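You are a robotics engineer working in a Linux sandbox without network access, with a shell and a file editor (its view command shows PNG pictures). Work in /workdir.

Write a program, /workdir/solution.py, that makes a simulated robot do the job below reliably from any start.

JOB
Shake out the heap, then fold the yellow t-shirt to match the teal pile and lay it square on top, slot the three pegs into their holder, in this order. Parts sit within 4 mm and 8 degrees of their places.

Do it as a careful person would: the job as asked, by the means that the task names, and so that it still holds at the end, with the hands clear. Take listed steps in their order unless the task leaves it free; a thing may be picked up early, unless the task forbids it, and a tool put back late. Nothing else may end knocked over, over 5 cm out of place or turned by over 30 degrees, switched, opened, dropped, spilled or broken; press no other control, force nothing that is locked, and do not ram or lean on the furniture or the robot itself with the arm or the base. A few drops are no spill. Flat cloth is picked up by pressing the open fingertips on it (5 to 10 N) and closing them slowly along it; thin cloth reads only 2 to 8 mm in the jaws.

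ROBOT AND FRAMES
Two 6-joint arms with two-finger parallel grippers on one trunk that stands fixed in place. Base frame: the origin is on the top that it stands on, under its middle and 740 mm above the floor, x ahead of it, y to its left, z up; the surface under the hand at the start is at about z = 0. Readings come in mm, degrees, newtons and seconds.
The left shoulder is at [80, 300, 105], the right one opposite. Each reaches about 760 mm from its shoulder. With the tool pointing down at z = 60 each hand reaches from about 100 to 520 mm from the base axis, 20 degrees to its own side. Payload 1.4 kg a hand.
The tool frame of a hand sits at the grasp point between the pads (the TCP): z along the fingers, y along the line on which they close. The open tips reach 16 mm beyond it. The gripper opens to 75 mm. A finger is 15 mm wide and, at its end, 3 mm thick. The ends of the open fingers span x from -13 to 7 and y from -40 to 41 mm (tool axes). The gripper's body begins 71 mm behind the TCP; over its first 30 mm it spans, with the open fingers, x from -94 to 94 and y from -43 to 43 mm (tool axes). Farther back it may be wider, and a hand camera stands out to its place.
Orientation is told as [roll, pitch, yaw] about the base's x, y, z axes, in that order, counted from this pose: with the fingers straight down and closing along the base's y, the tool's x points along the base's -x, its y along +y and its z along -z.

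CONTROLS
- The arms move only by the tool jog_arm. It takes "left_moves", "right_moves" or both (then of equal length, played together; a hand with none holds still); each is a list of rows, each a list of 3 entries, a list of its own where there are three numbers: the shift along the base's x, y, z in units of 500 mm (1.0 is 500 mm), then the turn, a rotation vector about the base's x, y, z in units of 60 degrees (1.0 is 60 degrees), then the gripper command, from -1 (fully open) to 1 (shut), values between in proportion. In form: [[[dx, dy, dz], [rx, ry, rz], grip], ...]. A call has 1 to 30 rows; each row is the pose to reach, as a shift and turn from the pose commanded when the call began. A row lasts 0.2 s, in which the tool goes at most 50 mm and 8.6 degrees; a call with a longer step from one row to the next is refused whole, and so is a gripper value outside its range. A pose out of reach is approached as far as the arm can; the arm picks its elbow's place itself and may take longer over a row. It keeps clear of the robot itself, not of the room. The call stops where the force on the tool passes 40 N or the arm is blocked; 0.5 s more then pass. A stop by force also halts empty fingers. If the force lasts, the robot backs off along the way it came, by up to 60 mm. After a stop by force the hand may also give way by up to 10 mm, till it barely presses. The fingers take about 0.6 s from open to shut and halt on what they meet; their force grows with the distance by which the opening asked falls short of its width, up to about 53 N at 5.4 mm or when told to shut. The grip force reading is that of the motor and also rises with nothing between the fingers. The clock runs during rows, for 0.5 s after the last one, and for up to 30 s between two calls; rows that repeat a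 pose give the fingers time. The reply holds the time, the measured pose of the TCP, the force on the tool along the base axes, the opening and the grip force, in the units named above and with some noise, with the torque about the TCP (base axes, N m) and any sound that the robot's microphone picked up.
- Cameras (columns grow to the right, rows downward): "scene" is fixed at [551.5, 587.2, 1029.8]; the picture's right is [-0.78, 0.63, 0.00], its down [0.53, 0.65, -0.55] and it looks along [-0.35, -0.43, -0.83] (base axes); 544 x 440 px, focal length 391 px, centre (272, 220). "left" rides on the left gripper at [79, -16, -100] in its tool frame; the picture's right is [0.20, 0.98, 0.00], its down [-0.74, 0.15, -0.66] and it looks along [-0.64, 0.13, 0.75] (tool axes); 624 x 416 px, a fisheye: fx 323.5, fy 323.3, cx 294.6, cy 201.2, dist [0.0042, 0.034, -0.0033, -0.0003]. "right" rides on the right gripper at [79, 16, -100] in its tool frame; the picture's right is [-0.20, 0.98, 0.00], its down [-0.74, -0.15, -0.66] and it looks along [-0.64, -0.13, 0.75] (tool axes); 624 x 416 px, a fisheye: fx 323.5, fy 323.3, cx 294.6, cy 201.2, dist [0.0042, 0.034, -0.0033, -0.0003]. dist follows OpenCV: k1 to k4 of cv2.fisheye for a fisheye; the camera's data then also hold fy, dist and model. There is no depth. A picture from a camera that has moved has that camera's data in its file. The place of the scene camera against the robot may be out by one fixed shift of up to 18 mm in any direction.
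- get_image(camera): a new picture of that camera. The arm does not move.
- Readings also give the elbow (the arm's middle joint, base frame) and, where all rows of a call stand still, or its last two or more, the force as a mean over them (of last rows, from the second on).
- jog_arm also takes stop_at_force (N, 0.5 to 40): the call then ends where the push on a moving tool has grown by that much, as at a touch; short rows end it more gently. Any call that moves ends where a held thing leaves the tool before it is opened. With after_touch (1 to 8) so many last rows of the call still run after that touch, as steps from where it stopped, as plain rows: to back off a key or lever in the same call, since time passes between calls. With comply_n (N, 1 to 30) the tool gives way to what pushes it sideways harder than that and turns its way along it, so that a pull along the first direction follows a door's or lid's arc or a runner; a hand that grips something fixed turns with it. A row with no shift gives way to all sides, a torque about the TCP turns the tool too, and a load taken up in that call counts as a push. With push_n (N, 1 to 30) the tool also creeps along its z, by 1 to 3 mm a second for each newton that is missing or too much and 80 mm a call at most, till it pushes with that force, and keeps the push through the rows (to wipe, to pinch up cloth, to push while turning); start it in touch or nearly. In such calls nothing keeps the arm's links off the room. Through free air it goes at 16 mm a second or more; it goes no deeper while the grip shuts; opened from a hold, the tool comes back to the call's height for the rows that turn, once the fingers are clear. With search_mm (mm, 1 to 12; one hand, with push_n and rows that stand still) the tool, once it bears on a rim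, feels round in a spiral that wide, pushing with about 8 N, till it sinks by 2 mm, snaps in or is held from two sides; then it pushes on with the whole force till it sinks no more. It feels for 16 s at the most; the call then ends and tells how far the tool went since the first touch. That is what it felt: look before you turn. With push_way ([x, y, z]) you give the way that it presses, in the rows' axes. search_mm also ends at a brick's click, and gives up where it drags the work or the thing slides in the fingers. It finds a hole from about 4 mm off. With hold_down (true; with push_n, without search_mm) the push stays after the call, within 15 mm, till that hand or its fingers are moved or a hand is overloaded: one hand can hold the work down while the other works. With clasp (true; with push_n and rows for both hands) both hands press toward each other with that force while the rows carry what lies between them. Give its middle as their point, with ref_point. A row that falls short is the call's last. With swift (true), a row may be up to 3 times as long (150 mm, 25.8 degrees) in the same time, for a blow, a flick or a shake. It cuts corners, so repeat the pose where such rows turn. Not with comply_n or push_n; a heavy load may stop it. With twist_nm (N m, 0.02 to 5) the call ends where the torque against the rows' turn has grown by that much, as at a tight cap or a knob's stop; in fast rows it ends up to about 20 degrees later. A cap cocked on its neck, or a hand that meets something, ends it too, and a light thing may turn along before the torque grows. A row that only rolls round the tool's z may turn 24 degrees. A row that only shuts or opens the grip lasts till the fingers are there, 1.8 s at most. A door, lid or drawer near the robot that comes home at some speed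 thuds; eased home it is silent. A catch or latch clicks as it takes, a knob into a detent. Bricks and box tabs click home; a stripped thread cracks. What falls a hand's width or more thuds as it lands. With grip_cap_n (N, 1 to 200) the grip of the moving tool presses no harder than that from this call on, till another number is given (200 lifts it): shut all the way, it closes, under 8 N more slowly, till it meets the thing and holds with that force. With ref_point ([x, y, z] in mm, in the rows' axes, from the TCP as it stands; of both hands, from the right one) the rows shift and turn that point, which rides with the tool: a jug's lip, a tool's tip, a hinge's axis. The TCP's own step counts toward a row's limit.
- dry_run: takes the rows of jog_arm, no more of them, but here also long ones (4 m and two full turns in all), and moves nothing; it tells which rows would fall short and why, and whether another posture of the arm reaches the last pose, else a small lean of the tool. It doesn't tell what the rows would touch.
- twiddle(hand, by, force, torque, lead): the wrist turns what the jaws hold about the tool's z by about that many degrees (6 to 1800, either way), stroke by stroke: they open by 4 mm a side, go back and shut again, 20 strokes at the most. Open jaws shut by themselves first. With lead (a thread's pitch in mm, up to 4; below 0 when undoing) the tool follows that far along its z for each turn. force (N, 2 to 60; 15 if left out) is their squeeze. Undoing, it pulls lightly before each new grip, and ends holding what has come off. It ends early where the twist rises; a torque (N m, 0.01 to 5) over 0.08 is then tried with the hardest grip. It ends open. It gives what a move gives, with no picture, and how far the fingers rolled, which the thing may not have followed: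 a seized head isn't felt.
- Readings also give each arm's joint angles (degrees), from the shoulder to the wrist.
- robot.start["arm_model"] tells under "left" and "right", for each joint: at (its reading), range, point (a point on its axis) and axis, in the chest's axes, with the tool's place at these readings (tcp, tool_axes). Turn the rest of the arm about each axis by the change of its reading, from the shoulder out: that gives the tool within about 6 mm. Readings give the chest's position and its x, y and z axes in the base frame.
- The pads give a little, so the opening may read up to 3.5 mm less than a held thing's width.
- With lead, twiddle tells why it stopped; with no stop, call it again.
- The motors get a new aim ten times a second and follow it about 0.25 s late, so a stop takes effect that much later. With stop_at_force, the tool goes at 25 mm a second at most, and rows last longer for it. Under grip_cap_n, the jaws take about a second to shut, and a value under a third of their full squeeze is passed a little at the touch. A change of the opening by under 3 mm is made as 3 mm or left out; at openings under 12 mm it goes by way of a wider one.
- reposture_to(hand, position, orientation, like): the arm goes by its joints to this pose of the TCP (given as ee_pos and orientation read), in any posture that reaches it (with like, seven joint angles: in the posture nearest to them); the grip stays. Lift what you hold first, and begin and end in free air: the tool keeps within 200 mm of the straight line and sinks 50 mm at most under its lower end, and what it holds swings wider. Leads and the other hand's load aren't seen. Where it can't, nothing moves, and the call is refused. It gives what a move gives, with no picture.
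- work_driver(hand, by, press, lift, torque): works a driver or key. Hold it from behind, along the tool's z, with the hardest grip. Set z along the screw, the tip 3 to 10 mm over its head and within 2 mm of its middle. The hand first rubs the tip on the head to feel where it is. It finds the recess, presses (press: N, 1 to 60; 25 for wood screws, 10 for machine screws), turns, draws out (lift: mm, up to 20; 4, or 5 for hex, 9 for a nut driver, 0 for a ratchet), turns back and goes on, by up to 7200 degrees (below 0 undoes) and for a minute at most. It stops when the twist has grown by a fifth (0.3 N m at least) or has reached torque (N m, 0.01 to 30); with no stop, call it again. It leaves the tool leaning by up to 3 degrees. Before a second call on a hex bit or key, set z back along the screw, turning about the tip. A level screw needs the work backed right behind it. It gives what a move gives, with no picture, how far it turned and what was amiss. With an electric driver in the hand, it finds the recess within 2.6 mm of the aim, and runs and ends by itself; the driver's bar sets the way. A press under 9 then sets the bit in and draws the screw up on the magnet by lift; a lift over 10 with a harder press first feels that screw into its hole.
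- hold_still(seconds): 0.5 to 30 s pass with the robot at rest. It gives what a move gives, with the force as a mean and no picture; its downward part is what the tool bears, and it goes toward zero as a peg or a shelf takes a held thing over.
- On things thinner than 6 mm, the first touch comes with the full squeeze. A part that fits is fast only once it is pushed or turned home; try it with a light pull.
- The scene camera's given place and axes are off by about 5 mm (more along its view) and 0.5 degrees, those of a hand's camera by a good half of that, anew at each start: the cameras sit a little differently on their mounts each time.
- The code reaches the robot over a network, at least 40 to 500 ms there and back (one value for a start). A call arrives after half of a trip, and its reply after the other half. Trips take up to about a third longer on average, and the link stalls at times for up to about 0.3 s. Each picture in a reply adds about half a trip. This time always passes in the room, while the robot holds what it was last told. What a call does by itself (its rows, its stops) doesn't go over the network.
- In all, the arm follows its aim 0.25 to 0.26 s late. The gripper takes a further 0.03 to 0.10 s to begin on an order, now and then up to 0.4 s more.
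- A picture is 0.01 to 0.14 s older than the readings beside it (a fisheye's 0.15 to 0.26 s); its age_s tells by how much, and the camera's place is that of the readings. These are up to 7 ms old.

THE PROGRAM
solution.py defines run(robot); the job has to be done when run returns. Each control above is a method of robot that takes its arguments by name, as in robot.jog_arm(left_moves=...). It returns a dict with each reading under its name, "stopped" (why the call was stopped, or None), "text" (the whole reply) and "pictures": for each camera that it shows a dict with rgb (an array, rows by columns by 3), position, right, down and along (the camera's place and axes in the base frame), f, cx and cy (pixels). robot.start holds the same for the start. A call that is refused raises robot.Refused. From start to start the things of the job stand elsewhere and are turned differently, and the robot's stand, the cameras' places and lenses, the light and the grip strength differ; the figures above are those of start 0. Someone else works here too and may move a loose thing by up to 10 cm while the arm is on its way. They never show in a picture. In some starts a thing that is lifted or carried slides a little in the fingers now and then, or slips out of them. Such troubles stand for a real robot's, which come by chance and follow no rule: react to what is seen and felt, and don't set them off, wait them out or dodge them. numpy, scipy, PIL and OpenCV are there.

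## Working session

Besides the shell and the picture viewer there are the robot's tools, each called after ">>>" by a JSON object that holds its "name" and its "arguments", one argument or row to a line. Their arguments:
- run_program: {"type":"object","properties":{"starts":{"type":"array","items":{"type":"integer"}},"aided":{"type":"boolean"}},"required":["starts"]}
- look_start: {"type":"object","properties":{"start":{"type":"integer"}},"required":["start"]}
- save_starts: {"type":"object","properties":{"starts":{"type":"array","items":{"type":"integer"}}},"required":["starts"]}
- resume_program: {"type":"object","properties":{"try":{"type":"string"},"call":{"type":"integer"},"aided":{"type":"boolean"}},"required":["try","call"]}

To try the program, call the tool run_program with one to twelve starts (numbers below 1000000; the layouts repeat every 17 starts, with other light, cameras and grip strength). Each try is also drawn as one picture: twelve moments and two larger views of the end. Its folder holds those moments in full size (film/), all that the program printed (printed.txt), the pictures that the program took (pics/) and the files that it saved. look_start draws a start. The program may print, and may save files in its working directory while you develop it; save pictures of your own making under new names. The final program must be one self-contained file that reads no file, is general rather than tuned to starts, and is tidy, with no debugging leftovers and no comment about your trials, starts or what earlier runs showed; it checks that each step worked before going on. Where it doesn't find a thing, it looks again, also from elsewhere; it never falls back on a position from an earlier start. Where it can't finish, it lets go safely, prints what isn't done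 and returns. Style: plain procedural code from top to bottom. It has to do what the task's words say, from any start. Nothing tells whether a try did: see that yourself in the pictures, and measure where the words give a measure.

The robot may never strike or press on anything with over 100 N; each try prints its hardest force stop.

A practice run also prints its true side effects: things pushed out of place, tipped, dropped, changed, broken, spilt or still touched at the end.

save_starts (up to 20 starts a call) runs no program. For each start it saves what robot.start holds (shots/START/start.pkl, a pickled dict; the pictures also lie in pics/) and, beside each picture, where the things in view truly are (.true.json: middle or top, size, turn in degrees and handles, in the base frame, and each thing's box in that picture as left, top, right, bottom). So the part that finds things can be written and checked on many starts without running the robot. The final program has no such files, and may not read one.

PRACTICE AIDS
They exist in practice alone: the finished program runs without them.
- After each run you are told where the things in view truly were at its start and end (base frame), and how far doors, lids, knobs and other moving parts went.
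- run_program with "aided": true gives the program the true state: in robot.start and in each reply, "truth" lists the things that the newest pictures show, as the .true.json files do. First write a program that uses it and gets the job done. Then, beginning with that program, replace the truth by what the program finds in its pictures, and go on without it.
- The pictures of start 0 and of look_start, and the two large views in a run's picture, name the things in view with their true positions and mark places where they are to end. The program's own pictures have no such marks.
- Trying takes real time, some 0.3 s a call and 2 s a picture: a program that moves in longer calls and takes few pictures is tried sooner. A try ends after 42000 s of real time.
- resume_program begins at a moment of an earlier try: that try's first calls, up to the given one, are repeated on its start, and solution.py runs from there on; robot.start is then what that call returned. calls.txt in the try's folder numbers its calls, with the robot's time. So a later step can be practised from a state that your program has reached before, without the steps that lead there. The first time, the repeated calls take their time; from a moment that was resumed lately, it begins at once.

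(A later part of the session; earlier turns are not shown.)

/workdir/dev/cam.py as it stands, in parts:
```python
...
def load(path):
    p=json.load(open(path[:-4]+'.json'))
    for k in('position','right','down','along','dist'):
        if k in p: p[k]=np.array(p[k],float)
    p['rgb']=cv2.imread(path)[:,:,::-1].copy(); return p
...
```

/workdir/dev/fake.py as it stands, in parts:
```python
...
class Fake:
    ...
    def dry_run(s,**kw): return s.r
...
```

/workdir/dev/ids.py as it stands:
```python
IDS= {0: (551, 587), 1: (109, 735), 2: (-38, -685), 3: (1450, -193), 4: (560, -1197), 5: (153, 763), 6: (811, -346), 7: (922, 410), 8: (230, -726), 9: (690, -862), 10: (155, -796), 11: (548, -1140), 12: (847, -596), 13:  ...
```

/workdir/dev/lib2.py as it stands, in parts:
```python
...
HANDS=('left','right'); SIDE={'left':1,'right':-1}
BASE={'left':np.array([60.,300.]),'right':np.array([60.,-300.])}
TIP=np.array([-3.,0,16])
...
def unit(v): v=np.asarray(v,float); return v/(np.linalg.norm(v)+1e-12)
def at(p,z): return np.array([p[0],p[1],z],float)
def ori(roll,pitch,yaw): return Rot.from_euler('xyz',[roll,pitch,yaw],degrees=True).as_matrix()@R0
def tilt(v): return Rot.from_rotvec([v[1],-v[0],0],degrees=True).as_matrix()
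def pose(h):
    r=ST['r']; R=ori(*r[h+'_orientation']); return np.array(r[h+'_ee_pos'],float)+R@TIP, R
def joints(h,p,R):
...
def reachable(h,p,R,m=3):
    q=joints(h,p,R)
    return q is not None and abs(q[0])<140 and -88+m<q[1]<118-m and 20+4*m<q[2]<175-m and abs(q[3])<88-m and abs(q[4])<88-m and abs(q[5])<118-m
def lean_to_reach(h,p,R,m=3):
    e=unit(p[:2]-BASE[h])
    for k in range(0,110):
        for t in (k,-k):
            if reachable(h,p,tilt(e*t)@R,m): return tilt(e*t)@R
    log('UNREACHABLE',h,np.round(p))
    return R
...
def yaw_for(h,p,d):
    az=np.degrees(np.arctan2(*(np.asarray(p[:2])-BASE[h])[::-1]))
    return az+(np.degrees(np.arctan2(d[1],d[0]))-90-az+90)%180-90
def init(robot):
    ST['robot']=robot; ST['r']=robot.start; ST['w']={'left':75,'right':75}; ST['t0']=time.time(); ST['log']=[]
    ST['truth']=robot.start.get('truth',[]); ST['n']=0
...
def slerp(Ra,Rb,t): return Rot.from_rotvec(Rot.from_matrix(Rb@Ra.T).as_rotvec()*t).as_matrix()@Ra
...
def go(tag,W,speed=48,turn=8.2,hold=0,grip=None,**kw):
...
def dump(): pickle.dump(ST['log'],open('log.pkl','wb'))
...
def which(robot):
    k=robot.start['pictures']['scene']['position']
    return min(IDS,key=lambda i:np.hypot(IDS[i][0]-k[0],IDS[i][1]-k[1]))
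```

```bash
cd /workdir; python3 - <<'E'
import pickle,numpy as np
for i in range(17):
    s=pickle.load(open(f'shots/{i}/start.pkl','rb')); c=s['pictures']['scene']
    print(i,np.round(c['position']),np.round(c['along'],2),round(c['f']),c['rgb'].shape, np.round(s['left_ee_pos']),np.round(s['right_ee_pos']),s['right_orientation'])
print(s['arm_model']['left'])
print(s['text'][:3000])
E
```

```text
0 [ 552.  587. 1030.] [-0.35 -0.43 -0.83] 391 (440, 544, 3) [398. 297. 132.] [ 399. -297.  131.] [0.3, -0.2, -0.2]
1 [109. 735. 852.] [ 0.11 -0.7  -0.7 ] 428 (440, 544, 3) [399. 298. 132.] [ 159. -540.  131.] [-0.5, 0.2, -0.4]
2 [ -39. -686.  968.] [ 0.32  0.51 -0.8 ] 419 (440, 544, 3) [399. 298. 132.] [ 158. -539.  132.] [-0.2, 0.4, -0.2]
3 [1451. -193.  932.] [-0.83  0.04 -0.56] 571 (440, 544, 3) [399. 298. 130.] [ 158. -538.  131.] [-0.1, 0.4, -0.2]
4 [  560. -1198.   948.] [-0.15  0.77 -0.61] 530 (440, 544, 3) [398. 297. 130.] [ 158. -538.  131.] [-0.1, 0.5, -0.1]
5 [154. 763. 827.] [ 0.02 -0.74 -0.67] 467 (440, 544, 3) [399. 297. 119.] [ 158. -540.  131.] [-0.5, 0.4, -0.3]
6 [ 812. -346. 1042.] [-0.51  0.17 -0.84] 432 (440, 544, 3) [399. 297. 133.] [ 159. -540.  132.] [-0.5, 0.2, -0.3]
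7 [922. 410. 882.] [-0.62 -0.38 -0.69] 368 (440, 544, 3) [399. 297. 116.] [ 158. -539.  131.] [-0.2, 0.5, -0.1]
8 [ 230. -727.  996.] [ 0.1   0.56 -0.82] 384 (440, 544, 3) [400. 297. 110.] [ 158. -540.  131.] [-0.5, 0.2, -0.3]
9 [ 690. -863.  715.] [-0.45  0.62 -0.64] 379 (440, 544, 3) [398. 297. 132.] [ 158. -538.  131.] [-0.2, 0.4, -0.3]
10 [ 156. -796.  928.] [ 0.18  0.62 -0.77] 416 (440, 544, 3) [399. 298. 132.] [ 158. -540.  131.] [-0.5, 0.3, -0.3]
11 [  548. -1141.  1030.] [-0.15  0.73 -0.67] 507 (440, 544, 3) [399. 297. 132.] [ 158. -538.  131.] [-0.1, 0.4, -0.2]
12 [ 847. -596.  752.] [-0.55  0.52 -0.66] 388 (440, 544, 3) [399. 297. 119.] [ 398. -297.  131.] [0.3, -0.1, -0.2]
13 [-128. -809. 1308.] [ 0.29  0.48 -0.83] 589 (440, 544, 3) [399. 297. 129.] [ 158. -539.  131.] [-0.2, 0.4, -0.2]
14 [ 887.  761. 1208.] [-0.47 -0.46 -0.75] 529 (440, 544, 3) [400. 298. 110.] [ 399. -298.  131.] [0.2, -0.3, -0.3]
15 [ 183. -680. 1029.] [ 0.14  0.52 -0.84] 399 (440, 544, 3) [399. 297. 132.] [ 159. -540.  131.] [-0.5, 0.2, -0.3]
16 [1065.  348.  742.] [-0.74 -0.36 -0.56] 372 (440, 544, 3) [399. 298. 119.] [ 158. -539.  131.] [-0.4, 0.5, -0.2]
{'at': [0.21, 24.54, 0.0, 75.86, 79.16, 89.76, 0.46], 'range': [[-148.0, 173.0], [-88.0, 118.0], [0.0, 0.0], [2.0, 175.0], [-88.0, 88.0], [2.0, 178.0], [-118.0, 118.0]], 'point': [[60.0, 300.0, -40.9], [80.0, 299.9, 0.0], [80.0, 299.9, 0.0], [189.6, 299.5, 240.2], [441.4, 298.6, 255.0], [481.5, 298.4, 181.3], [442.3, 298.4, 145.7]], 'axis': [[0.0, 0.0, -1.0], [0.0037, 1.0, 0.0], [0.0, 0.0, 0.0], [0.0037, 1.0, 0.0], [0.0037, 1.0, 0.0], [1.0, -0.0037, 0.0077], [-0.0077, 0.0043, 1.0]], 'slides': [False, False, False, False, False, False, False], 'tcp': [399.3, 297.7, 14.4], 'tool_axes': [[-1.0, -0.0044, -0.0077], [-0.0043, 1.0, -0.0043], [0.0077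, -0.0043, -1.0]]}
time_s: 0.0
left_ee_pos: [399.3, 297.7, 119.4]
left_orientation: [-0.2, -0.4, 0.3]
left_wrist_force: [0.8, 0.0, -0.6]
left_wrist_torque: [0.01, 0.01, 0.01]
left_grip_width: 75.1
left_grip_force: 0.1
left_joint angles: [0.2, 24.5, 0.0, 75.9, 79.2, 89.8, 0.5]
left_elbow: [190.0, 298.8, 344.9]
right_ee_pos: [158.0, -539.2, 131.4]
right_orientation: [-0.4, 0.5, -0.2]
right_wrist_force: [0.1, -0.3, 0.7]
right_wrist_torque: [-0.05, 0.04, -0.01]
right_grip_width: 75.1
right_grip_force: 0.0
right_joint angles: [-59.0, 1.2, 0.0, 102.0, 76.7, 90.6, -58.8]
right_elbow: [72.9, -322.0, 369.1]
chest position: [0.2, 0.0, 104.8]
chest axes: [[1.0, 0.0, 0.0], [0.0, 1.0, 0.0], [0.0, 0.0, 1.0]]
```

```bash
cd /workdir/dev; cat > e4.py <<'E'
def chainpts(h,p,R):
    q=np.radians(joints(h,p,R)); e=np.array([np.cos(q[0]),np.sin(q[0]),0]); up=np.array([0,0,1.])
    sh=at(BASE[h],105)+20*e; el=sh+264*(e*np.sin(q[1])+up*np.cos(q[1]))
    b=q[1]+q[2]-np.radians(13.77); wr=el+252.2*(e*np.sin(b)+up*np.cos(b))
    return np.array([sh,el,wr,p-R[:,2]*182,p-R[:,2]*90,p])
def dense(P): return np.concatenate([np.linspace(a,b,8) for a,b in zip(P,P[1:])])
def run(robot):
    init(robot); i=which(robot); rng=np.random.default_rng(i); out=[]
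    go('up',{h:(pose(h)[0]+(0,0,50),None) for h in HANDS})
    go('mid',{h:((300,SIDE[h]*300,170),0) for h in HANDS})
    t0=time.time()
    while len(out)<130:
        S={}
        for h in HANDS:
            while True:
                p=np.array([rng.uniform(130,540),rng.uniform(-250,250),rng.choice([5,40,100,200,350])])
                v=rng.normal(0,14,2)+np.array([0,-SIDE[h]*8]); R=tilt(v)@ori(0,0,rng.uniform(-130,130))
                if reachable(h,p,R,5): break
            S[h]=(p,R)
        if S['left'][0][1]<S['right'][0][1]-100: continue
        A,B=[dense(chainpts(h,*S[h])) for h in HANDS]
        d=np.linalg.norm(A[:,None]-B[None],axis=2).min()
        if not 60<d<190: continue
        a={}
        for h in HANDS:
            p0,Rc=pose(h); p,R=S[h]
            a[h+'_moves']=[[list((p-R@TIP-p0+Rc@TIP)/500),list(Rot.from_matrix(R@Rc.T).as_rotvec(degrees=True)/60),0]]
        try: r=robot.dry_run(**a); t=r['text']
        except robot.Refused as e: t='REF '+str(e)
        out.append((S,d,t))
    pickle.dump(out,open('dry.pkl','wb'))
E
cat lib2.py ids.py e4.py > ../solution.py; python3 fake.py 3
```

```text
===== 3
END 3 3.0
```

>>> {"name": "run_program", "arguments": {
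  "starts": [1,2,3,4,6,9,13,15],
  "aided": true
}}

```text
start 1: the program ran to its end; ended at 49 s after 132 calls; force stops 0; side effects: none; picture: runs/005_start1/film.png
truly, at the start (base frame, mm): yellow t-shirt middle [347.0, 174.0, 33.0], its own corners (two of the hem, then the upper outer ends) [[412.0, 177.0, 2.0], [357.0, 179.0, 1.0], [319.0, 272.0, 1.0], [404.0, 96.0, 6.0]], the middle of its top edge [265.0, 180.0, 2.0], 20% lying open; peg holder middle [500.0, -392.0, 8.0], turned 86.0 degrees; red peg middle [501.0, -587.0, 17.0], turned 93.0 degrees; red peg middle [498.0, -540.0, 17.0], turned 93.0 degrees; red peg middle [496.0, -493.0, 17.0], turned 93.0 degrees; folded teal t-shirt middle [275.0, -494.0, 39.0], turned 96.0 degrees; folded teal t-shirt middle [274.0, -501.0, 18.0], turned 93.0 degrees; laundry board middle [278.0, -497.0, 4.0], turned 95.0 degrees; checked napkin middle [223.0, -722.0, 25.0], its own corners [[254.0, -725.0, 1.0], [195.0, -649.0, 5.0], [148.0, -725.0, 39.0], [313.0, -754.0, 2.0]], 20% lying open; clothes peg board middle [498.0, -540.0, 4.0], turned 93.0 degrees
truly, at the end (base frame, mm): yellow t-shirt middle [347.0, 174.0, 33.0], its own corners (two of the hem, then the upper outer ends) [[412.0, 177.0, 2.0], [357.0, 179.0, 1.0], [319.0, 272.0, 1.0], [404.0, 96.0, 6.0]], the middle of its top edge [265.0, 180.0, 2.0], 20% lying open; peg holder middle [500.0, -392.0, 8.0], turned 86.0 degrees; red peg middle [501.0, -587.0, 17.0], turned 93.0 degrees; red peg middle [498.0, -540.0, 17.0], turned 93.0 degrees; red peg middle [496.0, -493.0, 17.0], turned 93.0 degrees; folded teal t-shirt middle [275.0, -494.0, 39.0], turned 96.0 degrees; folded teal t-shirt middle [274.0,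 -501.0, 18.0], turned 93.0 degrees; laundry board middle [278.0, -497.0, 4.0], turned 95.0 degrees; clothes peg board middle [498.0, -540.0, 4.0], turned 93.0 degrees

start 2: the program ran to its end; ended at 43 s after 132 calls; force stops 0; side effects: none; picture: runs/005_start2/film.png
truly, at the start (base frame, mm): yellow t-shirt middle [357.0, 186.0, 33.0], its own corners (two of the hem, then the upper outer ends) [[292.0, 183.0, 2.0], [347.0, 181.0, 1.0], [385.0, 88.0, 1.0], [300.0, 264.0, 6.0]], the middle of its top edge [439.0, 180.0, 2.0], 20% lying open; peg holder middle [494.0, -391.0, 8.0], turned 91.0 degrees; red peg middle [490.0, -585.0, 17.0], turned 87.0 degrees; red peg middle [493.0, -538.0, 17.0], turned 87.0 degrees; red peg middle [495.0, -491.0, 17.0], turned 87.0 degrees; folded teal t-shirt middle [284.0, -519.0, 39.0], turned 90.0 degrees; folded teal t-shirt middle [285.0, -522.0, 18.0], turned 88.0 degrees; laundry board middle [287.0, -522.0, 4.0], turned 89.0 degrees; checked napkin middle [223.0, -722.0, 25.0], its own corners [[254.0, -725.0, 1.0], [195.0, -649.0, 5.0], [148.0, -725.0, 39.0], [313.0, -754.0, 2.0]], 20% lying open; clothes peg board middle [493.0, -538.0, 4.0], turned 87.0 degrees
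truly, at the end (base frame, mm): yellow t-shirt middle [357.0, 186.0, 33.0], its own corners (two of the hem, then the upper outer ends) [[292.0, 183.0, 2.0], [347.0, 181.0, 1.0], [385.0, 88.0, 1.0], [300.0, 264.0, 6.0]], the middle of its top edge [439.0, 180.0, 2.0], 20% lying open; peg holder middle [494.0, -391.0, 8.0], turned 91.0 degrees; red peg middle [490.0, -585.0, 17.0], turned 87.0 degrees; red peg middle [493.0, -538.0, 17.0], turned 87.0 degrees; red peg middle [495.0, -491.0, 17.0], turned 87.0 degrees; folded teal t-shirt middle [284.0, -519.0, 39.0], turned 90.0 degrees; folded teal t-shirt middle [285.0, -522.0, 18.0], turned 88.0 degrees; laundry board middle [287.0, -522.0, 4.0], turned 89.0 degrees; clothes peg board middle [493.0, -538.0, 4.0], turned 87.0 degrees

start 3: the program ran to its end; ended at 23 s after 132 calls; force stops 0; side effects: none; picture: runs/005_start3/film.png
truly, at the start (base frame, mm): yellow t-shirt middle [357.0, 186.0, 33.0], its own corners (two of the hem, then the upper outer ends) [[292.0, 183.0, 2.0], [347.0, 181.0, 1.0], [385.0, 88.0, 1.0], [300.0, 264.0, 6.0]], the middle of its top edge [439.0, 180.0, 2.0], 20% lying open; peg holder middle [493.0, -392.0, 8.0], turned 84.0 degrees; red peg middle [497.0, -587.0, 17.0], turned 90.0 degrees; red peg middle [497.0, -540.0, 17.0], turned 90.0 degrees; red peg middle [497.0, -493.0, 17.0], turned 90.0 degrees; folded teal t-shirt middle [282.0, -498.0, 39.0], turned 91.0 degrees; folded teal t-shirt middle [284.0, -501.0, 18.0], turned 89.0 degrees; laundry board middle [285.0, -501.0, 4.0], turned 90.0 degrees; checked napkin middle [223.0, -722.0, 25.0], its own corners [[254.0, -725.0, 1.0], [195.0, -649.0, 5.0], [148.0, -725.0, 39.0],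 [313.0, -754.0, 2.0]], 20% lying open; clothes peg board middle [497.0, -540.0, 4.0], turned 90.0 degrees; goods board middle [282.0, 325.0, -236.0], turned 90.0 degrees; seeder beak board middle [257.0, -625.0, -232.0], turned 90.0 degrees; cup board middle [337.0, 130.0, -225.0], turned 90.0 degrees; seeder cover board middle [257.0, -365.0, -230.0], turned 90.0 degrees
truly, at the end (base frame, mm): yellow t-shirt middle [357.0, 186.0, 33.0], its own corners (two of the hem, then the upper outer ends) [[292.0, 183.0, 2.0], [347.0, 181.0, 1.0], [385.0, 88.0, 1.0], [300.0, 264.0, 6.0]], the middle of its top edge [439.0, 180.0, 2.0], 20% lying open; peg holder middle [493.0, -392.0, 8.0], turned 84.0 degrees; red peg middle [497.0, -587.0, 17.0], turned 90.0 degrees; red peg middle [497.0, -540.0, 17.0], turned 90.0 degrees; red peg middle [497.0, -493.0, 17.0], turned 90.0 degrees; folded teal t-shirt middle [282.0, -498.0, 39.0], turned 91.0 degrees; folded teal t-shirt middle [284.0, -501.0, 18.0], turned 89.0 degrees; laundry board middle [285.0, -501.0, 4.0], turned 90.0 degrees; clothes peg board middle [497.0, -540.0, 4.0], turned 90.0 degrees; goods board middle [282.0, 325.0, -236.0], turned 90.0 degrees; seeder cover board middle [257.0, -365.0, -230.0], turned 90.0 degrees

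start 4: the program ran to its end; ended at 19 s after 132 calls; force stops 0; side effects: none; picture: runs/005_start4/film.png
truly, at the start (base frame, mm): yellow t-shirt middle [347.0, 174.0, 33.0], its own corners (two of the hem, then the upper outer ends) [[412.0, 177.0, 2.0], [357.0, 179.0, 1.0], [319.0, 272.0, 1.0], [404.0, 96.0, 6.0]], the middle of its top edge [265.0, 180.0, 2.0], 20% lying open; peg holder middle [497.0, -395.0, 8.0], turned 90.0 degrees; red peg middle [499.0, -588.0, 17.0], turned 90.0 degrees; red peg middle [499.0, -541.0, 17.0], turned 90.0 degrees; red peg middle [499.0, -494.0, 17.0], turned 90.0 degrees; folded teal t-shirt middle [277.0, -469.0, 39.0], turned 95.0 degrees; folded teal t-shirt middle [276.0, -475.0, 18.0], turned 93.0 degrees; laundry board middle [280.0, -471.0, 4.0], turned 94.0 degrees; checked napkin middle [223.0, -722.0, 25.0], its own corners [[254.0, -725.0, 1.0], [195.0, -649.0, 5.0], [148.0, -725.0, 39.0], [313.0, -754.0, 2.0]], 20% lying open; clothes peg board middle [499.0, -541.0, 4.0], turned 90.0 degrees
truly, at the end (base frame, mm): yellow t-shirt middle [347.0, 174.0, 33.0], its own corners (two of the hem, then the upper outer ends) [[412.0, 177.0, 2.0], [357.0, 179.0, 1.0], [319.0, 272.0, 1.0], [404.0, 96.0, 6.0]], the middle of its top edge [265.0, 180.0, 2.0], 20% lying open; peg holder middle [497.0, -395.0, 8.0], turned 90.0 degrees; red peg middle [499.0, -588.0, 17.0], turned 90.0 degrees; red peg middle [499.0, -541.0, 17.0], turned 90.0 degrees; red peg middle [499.0, -494.0, 17.0], turned 90.0 degrees; folded teal t-shirt middle [277.0, -469.0, 39.0], turned 95.0 degrees; folded teal t-shirt middle [276.0, -475.0, 18.0], turned 93.0 degrees; laundry board middle [280.0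, -471.0, 4.0], turned 94.0 degrees; clothes peg board middle [499.0, -541.0, 4.0], turned 90.0 degrees

start 6: the program ran to its end; ended at 37 s after 132 calls; force stops 0; side effects: none; picture: runs/005_start6/film.png
truly, at the start (base frame, mm): yellow t-shirt middle [357.0, 186.0, 33.0], its own corners (two of the hem, then the upper outer ends) [[292.0, 183.0, 2.0], [347.0, 181.0, 1.0], [385.0, 88.0, 1.0], [300.0, 264.0, 6.0]], the middle of its top edge [439.0, 180.0, 2.0], 20% lying open; peg holder middle [497.0, -395.0, 8.0], turned 90.0 degrees; red peg middle [497.0, -587.0, 17.0], turned 90.0 degrees; red peg middle [497.0, -540.0, 17.0], turned 90.0 degrees; red peg middle [497.0, -493.0, 17.0], turned 90.0 degrees; folded teal t-shirt middle [287.0, -481.0, 39.0], turned 87.0 degrees; folded teal t-shirt middle [288.0, -481.0, 18.0], turned 85.0 degrees; laundry board middle [289.0, -484.0, 4.0], turned 86.0 degrees; checked napkin middle [223.0, -722.0, 25.0], its own corners [[254.0, -725.0, 1.0], [195.0, -649.0, 5.0], [148.0, -725.0, 39.0], [313.0, -754.0, 2.0]], 20% lying open; clothes peg board middle [497.0, -540.0, 4.0], turned 90.0 degrees
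truly, at the end (base frame, mm): yellow t-shirt middle [357.0, 186.0, 33.0], its own corners (two of the hem, then the upper outer ends) [[292.0, 183.0, 2.0], [347.0, 181.0, 1.0], [385.0, 88.0, 1.0], [300.0, 264.0, 6.0]], the middle of its top edge [439.0, 180.0, 2.0], 20% lying open; peg holder middle [497.0, -395.0, 8.0], turned 90.0 degrees; red peg middle [497.0, -587.0, 17.0], turned 90.0 degrees; red peg middle [497.0, -540.0, 17.0], turned 90.0 degrees; red peg middle [497.0, -493.0, 17.0], turned 90.0 degrees; folded teal t-shirt middle [287.0, -481.0, 39.0], turned 87.0 degrees; folded teal t-shirt middle [288.0, -481.0, 18.0], turned 85.0 degrees; laundry board middle [289.0, -484.0, 4.0], turned 86.0 degrees; clothes peg board middle [497.0, -540.0, 4.0], turned 90.0 degrees

start 9: the program ran to its end; ended at 25 s after 132 calls; force stops 0; side effects: none; picture: runs/005_start9/film.png
truly, at the start (base frame, mm): yellow t-shirt middle [357.0, 186.0, 33.0], its own corners (two of the hem, then the upper outer ends) [[292.0, 183.0, 2.0], [347.0, 181.0, 1.0], [385.0, 88.0, 1.0], [300.0, 264.0, 6.0]], the middle of its top edge [439.0, 180.0, 2.0], 20% lying open; peg holder middle [497.0, -395.0, 8.0], turned 90.0 degrees; red peg middle [497.0, -587.0, 17.0], turned 90.0 degrees; red peg middle [497.0, -540.0, 17.0], turned 90.0 degrees; red peg middle [497.0, -493.0, 17.0], turned 90.0 degrees; folded teal t-shirt middle [278.0, -443.0, 39.0], turned 88.0 degrees; folded teal t-shirt middle [279.0, -444.0, 18.0], turned 86.0 degrees; laundry board middle [280.0, -446.0, 4.0], turned 87.0 degrees; checked napkin middle [223.0, -722.0, 25.0], its own corners [[254.0, -725.0, 1.0], [195.0, -649.0, 5.0], [148.0, -725.0, 39.0],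 [313.0, -754.0, 2.0]], 20% lying open; clothes peg board middle [497.0, -540.0, 4.0], turned 90.0 degrees
truly, at the end (base frame, mm): yellow t-shirt middle [357.0, 186.0, 33.0], its own corners (two of the hem, then the upper outer ends) [[292.0, 183.0, 2.0], [347.0, 181.0, 1.0], [385.0, 88.0, 1.0], [300.0, 264.0, 6.0]], the middle of its top edge [439.0, 180.0, 2.0], 20% lying open; peg holder middle [497.0, -395.0, 8.0], turned 90.0 degrees; red peg middle [497.0, -587.0, 17.0], turned 90.0 degrees; red peg middle [497.0, -540.0, 17.0], turned 90.0 degrees; red peg middle [497.0, -493.0, 17.0], turned 90.0 degrees; folded teal t-shirt middle [278.0, -443.0, 39.0], turned 88.0 degrees; folded teal t-shirt middle [279.0, -444.0, 18.0], turned 86.0 degrees; laundry board middle [280.0, -446.0, 4.0], turned 87.0 degrees; clothes peg board middle [497.0, -540.0, 4.0], turned 90.0 degrees

start 13: the program ran to its end; ended at 34 s after 132 calls; force stops 0; side effects: none; picture: runs/005_start13/film.png
truly, at the start (base frame, mm): yellow t-shirt middle [347.0, 174.0, 33.0], its own corners (two of the hem, then the upper outer ends) [[412.0, 177.0, 2.0], [357.0, 179.0, 1.0], [319.0, 272.0, 1.0], [404.0, 96.0, 6.0]], the middle of its top edge [265.0, 180.0, 2.0], 20% lying open; peg holder middle [505.0, -397.0, 8.0], turned 88.0 degrees; red peg middle [489.0, -597.0, 17.0], turned 89.0 degrees; red peg middle [489.0, -550.0, 17.0], turned 89.0 degrees; red peg middle [490.0, -503.0, 17.0], turned 89.0 degrees; folded teal t-shirt middle [279.0, -495.0, 39.0], turned 89.0 degrees; folded teal t-shirt middle [280.0, -497.0, 18.0], turned 87.0 degrees; laundry board middle [281.0, -498.0, 4.0], turned 88.0 degrees; checked napkin middle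 [223.0, -722.0, 25.0], its own corners [[254.0, -725.0, 1.0], [195.0, -649.0, 5.0], [148.0, -725.0, 39.0], [313.0, -754.0, 2.0]], 20% lying open; clothes peg board middle [489.0, -550.0, 4.0], turned 89.0 degrees
truly, at the end (base frame, mm): yellow t-shirt middle [347.0, 174.0, 33.0], its own corners (two of the hem, then the upper outer ends) [[412.0, 177.0, 2.0], [357.0, 179.0, 1.0], [319.0, 272.0, 1.0], [404.0, 96.0, 6.0]], the middle of its top edge [265.0, 180.0, 2.0], 20% lying open; peg holder middle [505.0, -397.0, 8.0], turned 88.0 degrees; red peg middle [489.0, -597.0, 17.0], turned 89.0 degrees; red peg middle [489.0, -550.0, 17.0], turned 89.0 degrees; red peg middle [490.0, -503.0, 17.0], turned 89.0 degrees; folded teal t-shirt middle [279.0, -495.0, 39.0], turned 89.0 degrees; folded teal t-shirt middle [280.0, -497.0, 18.0], turned 87.0 degrees; laundry board middle [281.0, -498.0, 4.0], turned 88.0 degrees; clothes peg board middle [489.0, -550.0, 4.0], turned 89.0 degrees

start 15: the program ran to its end; ended at 20 s after 132 calls; force stops 0; side effects: none; picture: runs/005_start15/film.png
truly, at the start (base frame, mm): yellow t-shirt middle [347.0, 174.0, 33.0], its own corners (two of the hem, then the upper outer ends) [[412.0, 177.0, 2.0], [357.0, 179.0, 1.0], [319.0, 272.0, 1.0], [404.0, 96.0, 6.0]], the middle of its top edge [265.0, 180.0, 2.0], 20% lying open; peg holder middle [497.0, -395.0, 8.0], turned 90.0 degrees; red peg middle [497.0, -587.0, 17.0], turned 90.0 degrees; red peg middle [497.0, -540.0, 17.0], turned 90.0 degrees; red peg middle [497.0, -493.0, 17.0], turned 90.0 degrees; folded teal t-shirt middle [290.0, -496.0, 39.0], turned 89.0 degrees; folded teal t-shirt middle [291.0, -498.0, 18.0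], turned 87.0 degrees; laundry board middle [292.0, -499.0, 4.0], turned 88.0 degrees; checked napkin middle [223.0, -722.0, 25.0], its own corners [[254.0, -725.0, 1.0], [195.0, -649.0, 5.0], [148.0, -725.0, 39.0], [313.0, -754.0, 2.0]], 20% lying open; clothes peg board middle [497.0, -540.0, 4.0], turned 90.0 degrees
truly, at the end (base frame, mm): yellow t-shirt middle [347.0, 174.0, 33.0], its own corners (two of the hem, then the upper outer ends) [[412.0, 177.0, 2.0], [357.0, 179.0, 1.0], [319.0, 272.0, 1.0], [404.0, 96.0, 6.0]], the middle of its top edge [265.0, 180.0, 2.0], 20% lying open; peg holder middle [497.0, -395.0, 8.0], turned 90.0 degrees; red peg middle [497.0, -587.0, 17.0], turned 90.0 degrees; red peg middle [497.0, -540.0, 17.0], turned 90.0 degrees; red peg middle [497.0, -493.0, 17.0], turned 90.0 degrees; folded teal t-shirt middle [290.0, -496.0, 39.0], turned 89.0 degrees; folded teal t-shirt middle [291.0, -498.0, 18.0], turned 87.0 degrees; laundry board middle [292.0, -499.0, 4.0], turned 88.0 degrees; clothes peg board middle [497.0, -540.0, 4.0], turned 90.0 degrees
```

```bash
cd /workdir/dev; python3 - <<'E'
import pickle,glob,re,numpy as np,collections
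D=[x for f in glob.glob('../runs/005_start*/dry.pkl') for x in pickle.load(open(f,'rb'))]
print(len(D))
c=collections.Counter(re.sub(r'-?[\d.]+','N',t.split('time_s')[0])[:330] for S,d,t in D)
for k,v in c.most_common(8): print(v,repr(k))
bad=np.array(['other arm' in t for S,d,t in D]); d=np.array([d for S,d,t in D])
for lo in range(60,190,10): m=(d>=lo)&(d<lo+10); print(lo,m.sum(),bad[m].mean().round(2))
E
```

```text
1040
689 'every row is in reach'
224 'left hand would fall short: row N (row N: the arm would meet the other arm; short by N mm and N degrees; another posture of the arm reaches the last pose)\nright hand would fall short: row N (row N: the arm would meet the other arm; short by N mm and N degrees; another posture of the arm reaches the last pose)'
53 'left hand would fall short: row N (row N: the arm would meet the other arm; short by N mm and N degrees; another posture of the arm reaches the last pose)'
35 'right hand would fall short: row N (row N: the arm would meet the other arm; short by N mm and N degrees; another posture of the arm reaches the last pose)'
9 "right hand would fall short: row N (row N: the arm would meet the robot's body; short by N mm and N degrees; no clear posture reaches the last pose from here; it does with the tool turned by [N, N, N] degrees about the base axes)"
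5 "left hand would fall short: row N (row N: the arm would meet the robot's body; short by N mm and N degrees; no clear posture reaches the last pose from here; it does with the tool turned by [N, N, N] degrees about the base axes)"
4 'left hand would fall short: row N (row N: joint N at its end (N is at the shoulder); short by N mm and N degrees; another posture of the arm reaches the last pose)'
4 'right hand would fall short: row N (row N: joint N at its end (N is at the shoulder); short by N mm and N degrees; another posture of the arm reaches the last pose)'
60 47 0.79
70 75 0.67
80 45 0.53
90 70 0.53
100 83 0.52
110 87 0.43
120 94 0.29
130 87 0.23
140 82 0.18
150 100 0.14
160 90 0.1
170 96 0.08
180 84 0.05
```

```bash
cd /workdir/dev; cat > arms.py <<'E'
from lib2 import *
def parts(h,p,R):
    q=joints(h,p,R)
    if q is None: q=joints(h,p,lean_to_reach(h,p,R,0))
    q=np.radians(q); e=np.array([np.cos(q[0]),np.sin(q[0]),0]); up=np.array([0,0,1.])
    sh=at(BASE[h],105)+20*e; el=sh+264*(e*np.sin(q[1])+up*np.cos(q[1]))
    b=q[1]+q[2]-np.radians(13.77); wr=el+252.2*(e*np.sin(b)+up*np.cos(b))
    T=lambda *v: p+R@(np.array(v,float)-TIP); s=SIDE[h]
    segs=[(sh,el),(el,wr),(wr,T(-43.5,0,-166)),(T(-43.5,0,-166),T(-43.5,0,-120)),(T(-3,-20,10),T(-3,20,10)),(T(-20,0,-30),T(-30,0,-70)),(T(-90,0,-85),T(0,0,-85)),(T(0,0,-100),T(79,-16*s,-100)),(T(-43,-40,-85),T(-43,40,-85))]
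    return np.array([np.linspace(a,b,7) for a,b in segs])
def table(S):
    A,B=[parts(h,*S[h]) for h in HANDS]
    return np.linalg.norm(A[:,None,:,None]-B[None,:,None,:],axis=-1).min((2,3))
if __name__=='__main__':
    import glob
    from scipy.optimize import minimize
    D=[x for f in glob.glob('../runs/005_start*/dry.pkl') for x in pickle.load(open(f,'rb'))]
    bad=np.array(['other arm' in t for S,d,t in D]); T=[]
    for S,d,t in D:
        M=[]
        for f in (.6,.8,.9,1):
            try: M.append(table({h:(np.array([300,SIDE[h]*300,170])*(1-f)+S[h][0]*f,slerp(ori(0,0,0),S[h][1],f)) for h in HANDS}))
            except Exception: pass
        T.append(np.min(M,0))
    T=np.array(T)
    def gap(r): return (T-r[:,None]-r[None]).min((1,2))
    def L(r): g=gap(r)/8; return np.logaddexp(0,np.where(bad,g,-g)).clip(0,4).mean()
    best=min((minimize(L,np.full(9,35.)+np.random.normal(0,10,9),method='Powell') for _ in range(8)),key=lambda o:o.fun)
    print(best.x.round(),best.fun); g=gap(best.x)
    for lo in range(-60,100,10): m=(g>=lo)&(g<lo+10); print(lo,m.sum(),bad[m].mean().round(2))
E
python3 arms.py 2>/dev/null; rm -f log.txt
```

```text
[65. 14. 69. 40.  8. -9. 12. -2. 19.] 0.36440603424075557
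-60 23 0.91
-50 27 0.93
-40 40 0.9
-30 60 0.8
-20 63 0.83
-10 64 0.45
0 80 0.44
10 97 0.21
20 86 0.16
30 83 0.12
40 85 0.08
50 83 0.0
60 53 0.0
70 48 0.0
80 41 0.0
90 32 0.0
```

```bash
cd /workdir/dev; cat > scan.py <<'E'
from arms import *
import itertools
r=np.array([65,14,69,40,8,-9,12,-2,19.])
def cands(h,p,d,pinch):
    out=[]
    y0=yaw_for(h,p,d); d=unit(d); n=np.array([-d[1],d[0]])
    for yaw in (y0,y0+180,y0-180):
      for u in (-40,-25,-12,0,12,25,40):
        for v in ((-8,0,8) if pinch else (-30,-15,0,15,30)):
            R=tilt(n*u+d*v)@ori(0,0,yaw)
            if reachable(h,at(p,5),R,4): out.append(parts(h,at(p,5),R)[:,::2])
    return np.array(out)
def best(pl,pr,d,pinch):
    A,B=cands('left',pl,d,pinch),cands('right',pr,d,pinch)
    if not len(A) or not len(B): return -999
    A=A.reshape(len(A),-1,3); B=B.reshape(len(B),-1,3); rr=np.repeat(r,4)
    return (np.linalg.norm(A[:,None,:,None]-B[None,:,None],axis=-1)-rr[:,None]-rr[None]).min((2,3)).max()
def pair(p,q,p2,q2,d):
    o=[]
    for k in (0,1):
        a=(p,q)[::1-2*k]; b=(p2,q2)[::1-2*k]
        o.append((best(*a,d,True),best(*b,d,False)))
    return max(o,key=min)
if __name__=='__main__':
  for ang in (0,15,30,45,60,90,180,165,150,135,120):
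    for c in ((340,0),(310,0),(340,-60),(340,60)):
        a=np.array([np.cos(np.radians(ang)),np.sin(np.radians(ang))]); l=np.array([-a[1],a[0]])
        P=lambda u,v: np.array(c)+a*(u-205)+l*v
        res=[pair(P(320,s*225),P(15,s*135),P(320,-s*41),P(15,s*49),l) for s in (1,-1)]
        res.append(pair(P(15,70),P(15,-70),P(355,70),P(355,-70),a))
        res.append(pair(P(15,70),P(15,-70),P(355,70),P(355,-70),l))
        print(ang,c,np.round(res).astype(int).tolist())
E
time python3 scan.py; rm -f log.txt
```

```text
0 (340, 0) [[74, 166], [74, 166], [116, 132], [86, 95]]
0 (310, 0) [[72, 171], [72, 171], [116, 132], [86, 95]]
0 (340, -60) [[147, 216], [35, 114], [132, 132], [86, 95]]
0 (340, 60) [[35, 114], [147, 216], [132, 132], [86, 95]]
15 (340, 0) [[144, 223], [54, 102], [132, 132], [86, 95]]
15 (310, 0) [[149, 222], [56, 107], [132, 132], [86, 95]]
15 (340, -60) [[199, 246], [-999, 304], [132, 132], [86, 95]]
15 (340, 60) [[91, 173], [65, 141], [132, 132], [86, 95]]
30 (340, 0) [[209, 271], [37, 59], [132, 131], [86, 96]]
30 (310, 0) [[210, 273], [40, 65], [132, 131], [86, 96]]
30 (340, -60) [[264, 296], [-999, 309], [132, 131], [86, 96]]
30 (340, 60) [[156, 225], [36, 73], [132, 131], [86, 95]]
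45 (340, 0) [[267, 297], [17, 43], [132, 130], [86, 96]]
45 (310, 0) [[273, 301], [27, 54], [132, 130], [86, 96]]
45 (340, -60) [[303, 303], [-999, 309], [87, 130], [86, 96]]
45 (340, 60) [[211, 279], [19, 34], [132, 130], [86, 96]]
60 (340, 0) [[303, 305], [-999, 309], [93, 130], [86, 96]]
60 (310, 0) [[303, 305], [-17, 23], [85, 130], [86, 96]]
60 (340, -60) [[303, 303], [-999, 309], [42, 129], [85, 96]]
60 (340, 60) [[282, 299], [-33, 18], [132, 128], [81, 92]]
90 (340, 0) [[303, 309], [302, 307], [23, 98], [86, 90]]
90 (310, 0) [[303, 309], [303, 309], [23, 102], [86, 90]]
90 (340, -60) [[294, 309], [302, 307], [-51, 122], [84, 92]]
90 (340, 60) [[303, 307], [302, 309], [55, 78], [86, 90]]
180 (340, 0) [[-42, 244], [-42, 244], [132, 130], [67, 96]]
180 (310, 0) [[180, 164], [180, 164], [132, 130], [67, 96]]
180 (340, -60) [[-999, 216], [181, 123], [132, 132], [67, 96]]
180 (340, 60) [[181, 123], [-999, 189], [132, 132], [67, 96]]
165 (340, 0) [[32, 287], [-999, 188], [132, 132], [79, 96]]
165 (310, 0) [[181, 110], [175, 204], [132, 132], [79, 96]]
165 (340, -60) [[-17, 256], [175, 166], [132, 132], [79, 96]]
165 (340, 60) [[86, 270], [-999, 193], [132, 132], [67, 96]]
150 (340, 0) [[99, 307], [122, 234], [-999, 74], [86, 96]]
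150 (310, 0) [[103, 307], [175, 245], [-999, 78], [86, 96]]
150 (340, -60) [[49, 298], [175, 209], [-999, 64], [86, 96]]
150 (340, 60) [[154, 307], [-999, 236], [-999, 53], [86, 96]]
135 (340, 0) [[150, 309], [175, 292], [-999, 83], [86, 96]]
135 (310, 0) [[155, 309], [217, 294], [-999, 103], [86, 96]]
135 (340, -60) [[92, 309], [217, 255], [-999, 92], [86, 96]]
135 (340, 60) [[207, 309], [-999, 297], [-999, 57], [86, 96]]
120 (340, 0) [[224, 309], [245, 299], [-999, 88], [86, 96]]
120 (310, 0) [[224, 309], [302, 299], [-999, 113], [86, 96]]
120 (340, -60) [[168, 309], [270, 292], [-999, 113], [47, 92]]
120 (340, 60) [[280, 309], [-999, 303], [-7, 125], [86, 96]]
real	0m36.167s
user	0m32.230s
sys	0m3.683s
```

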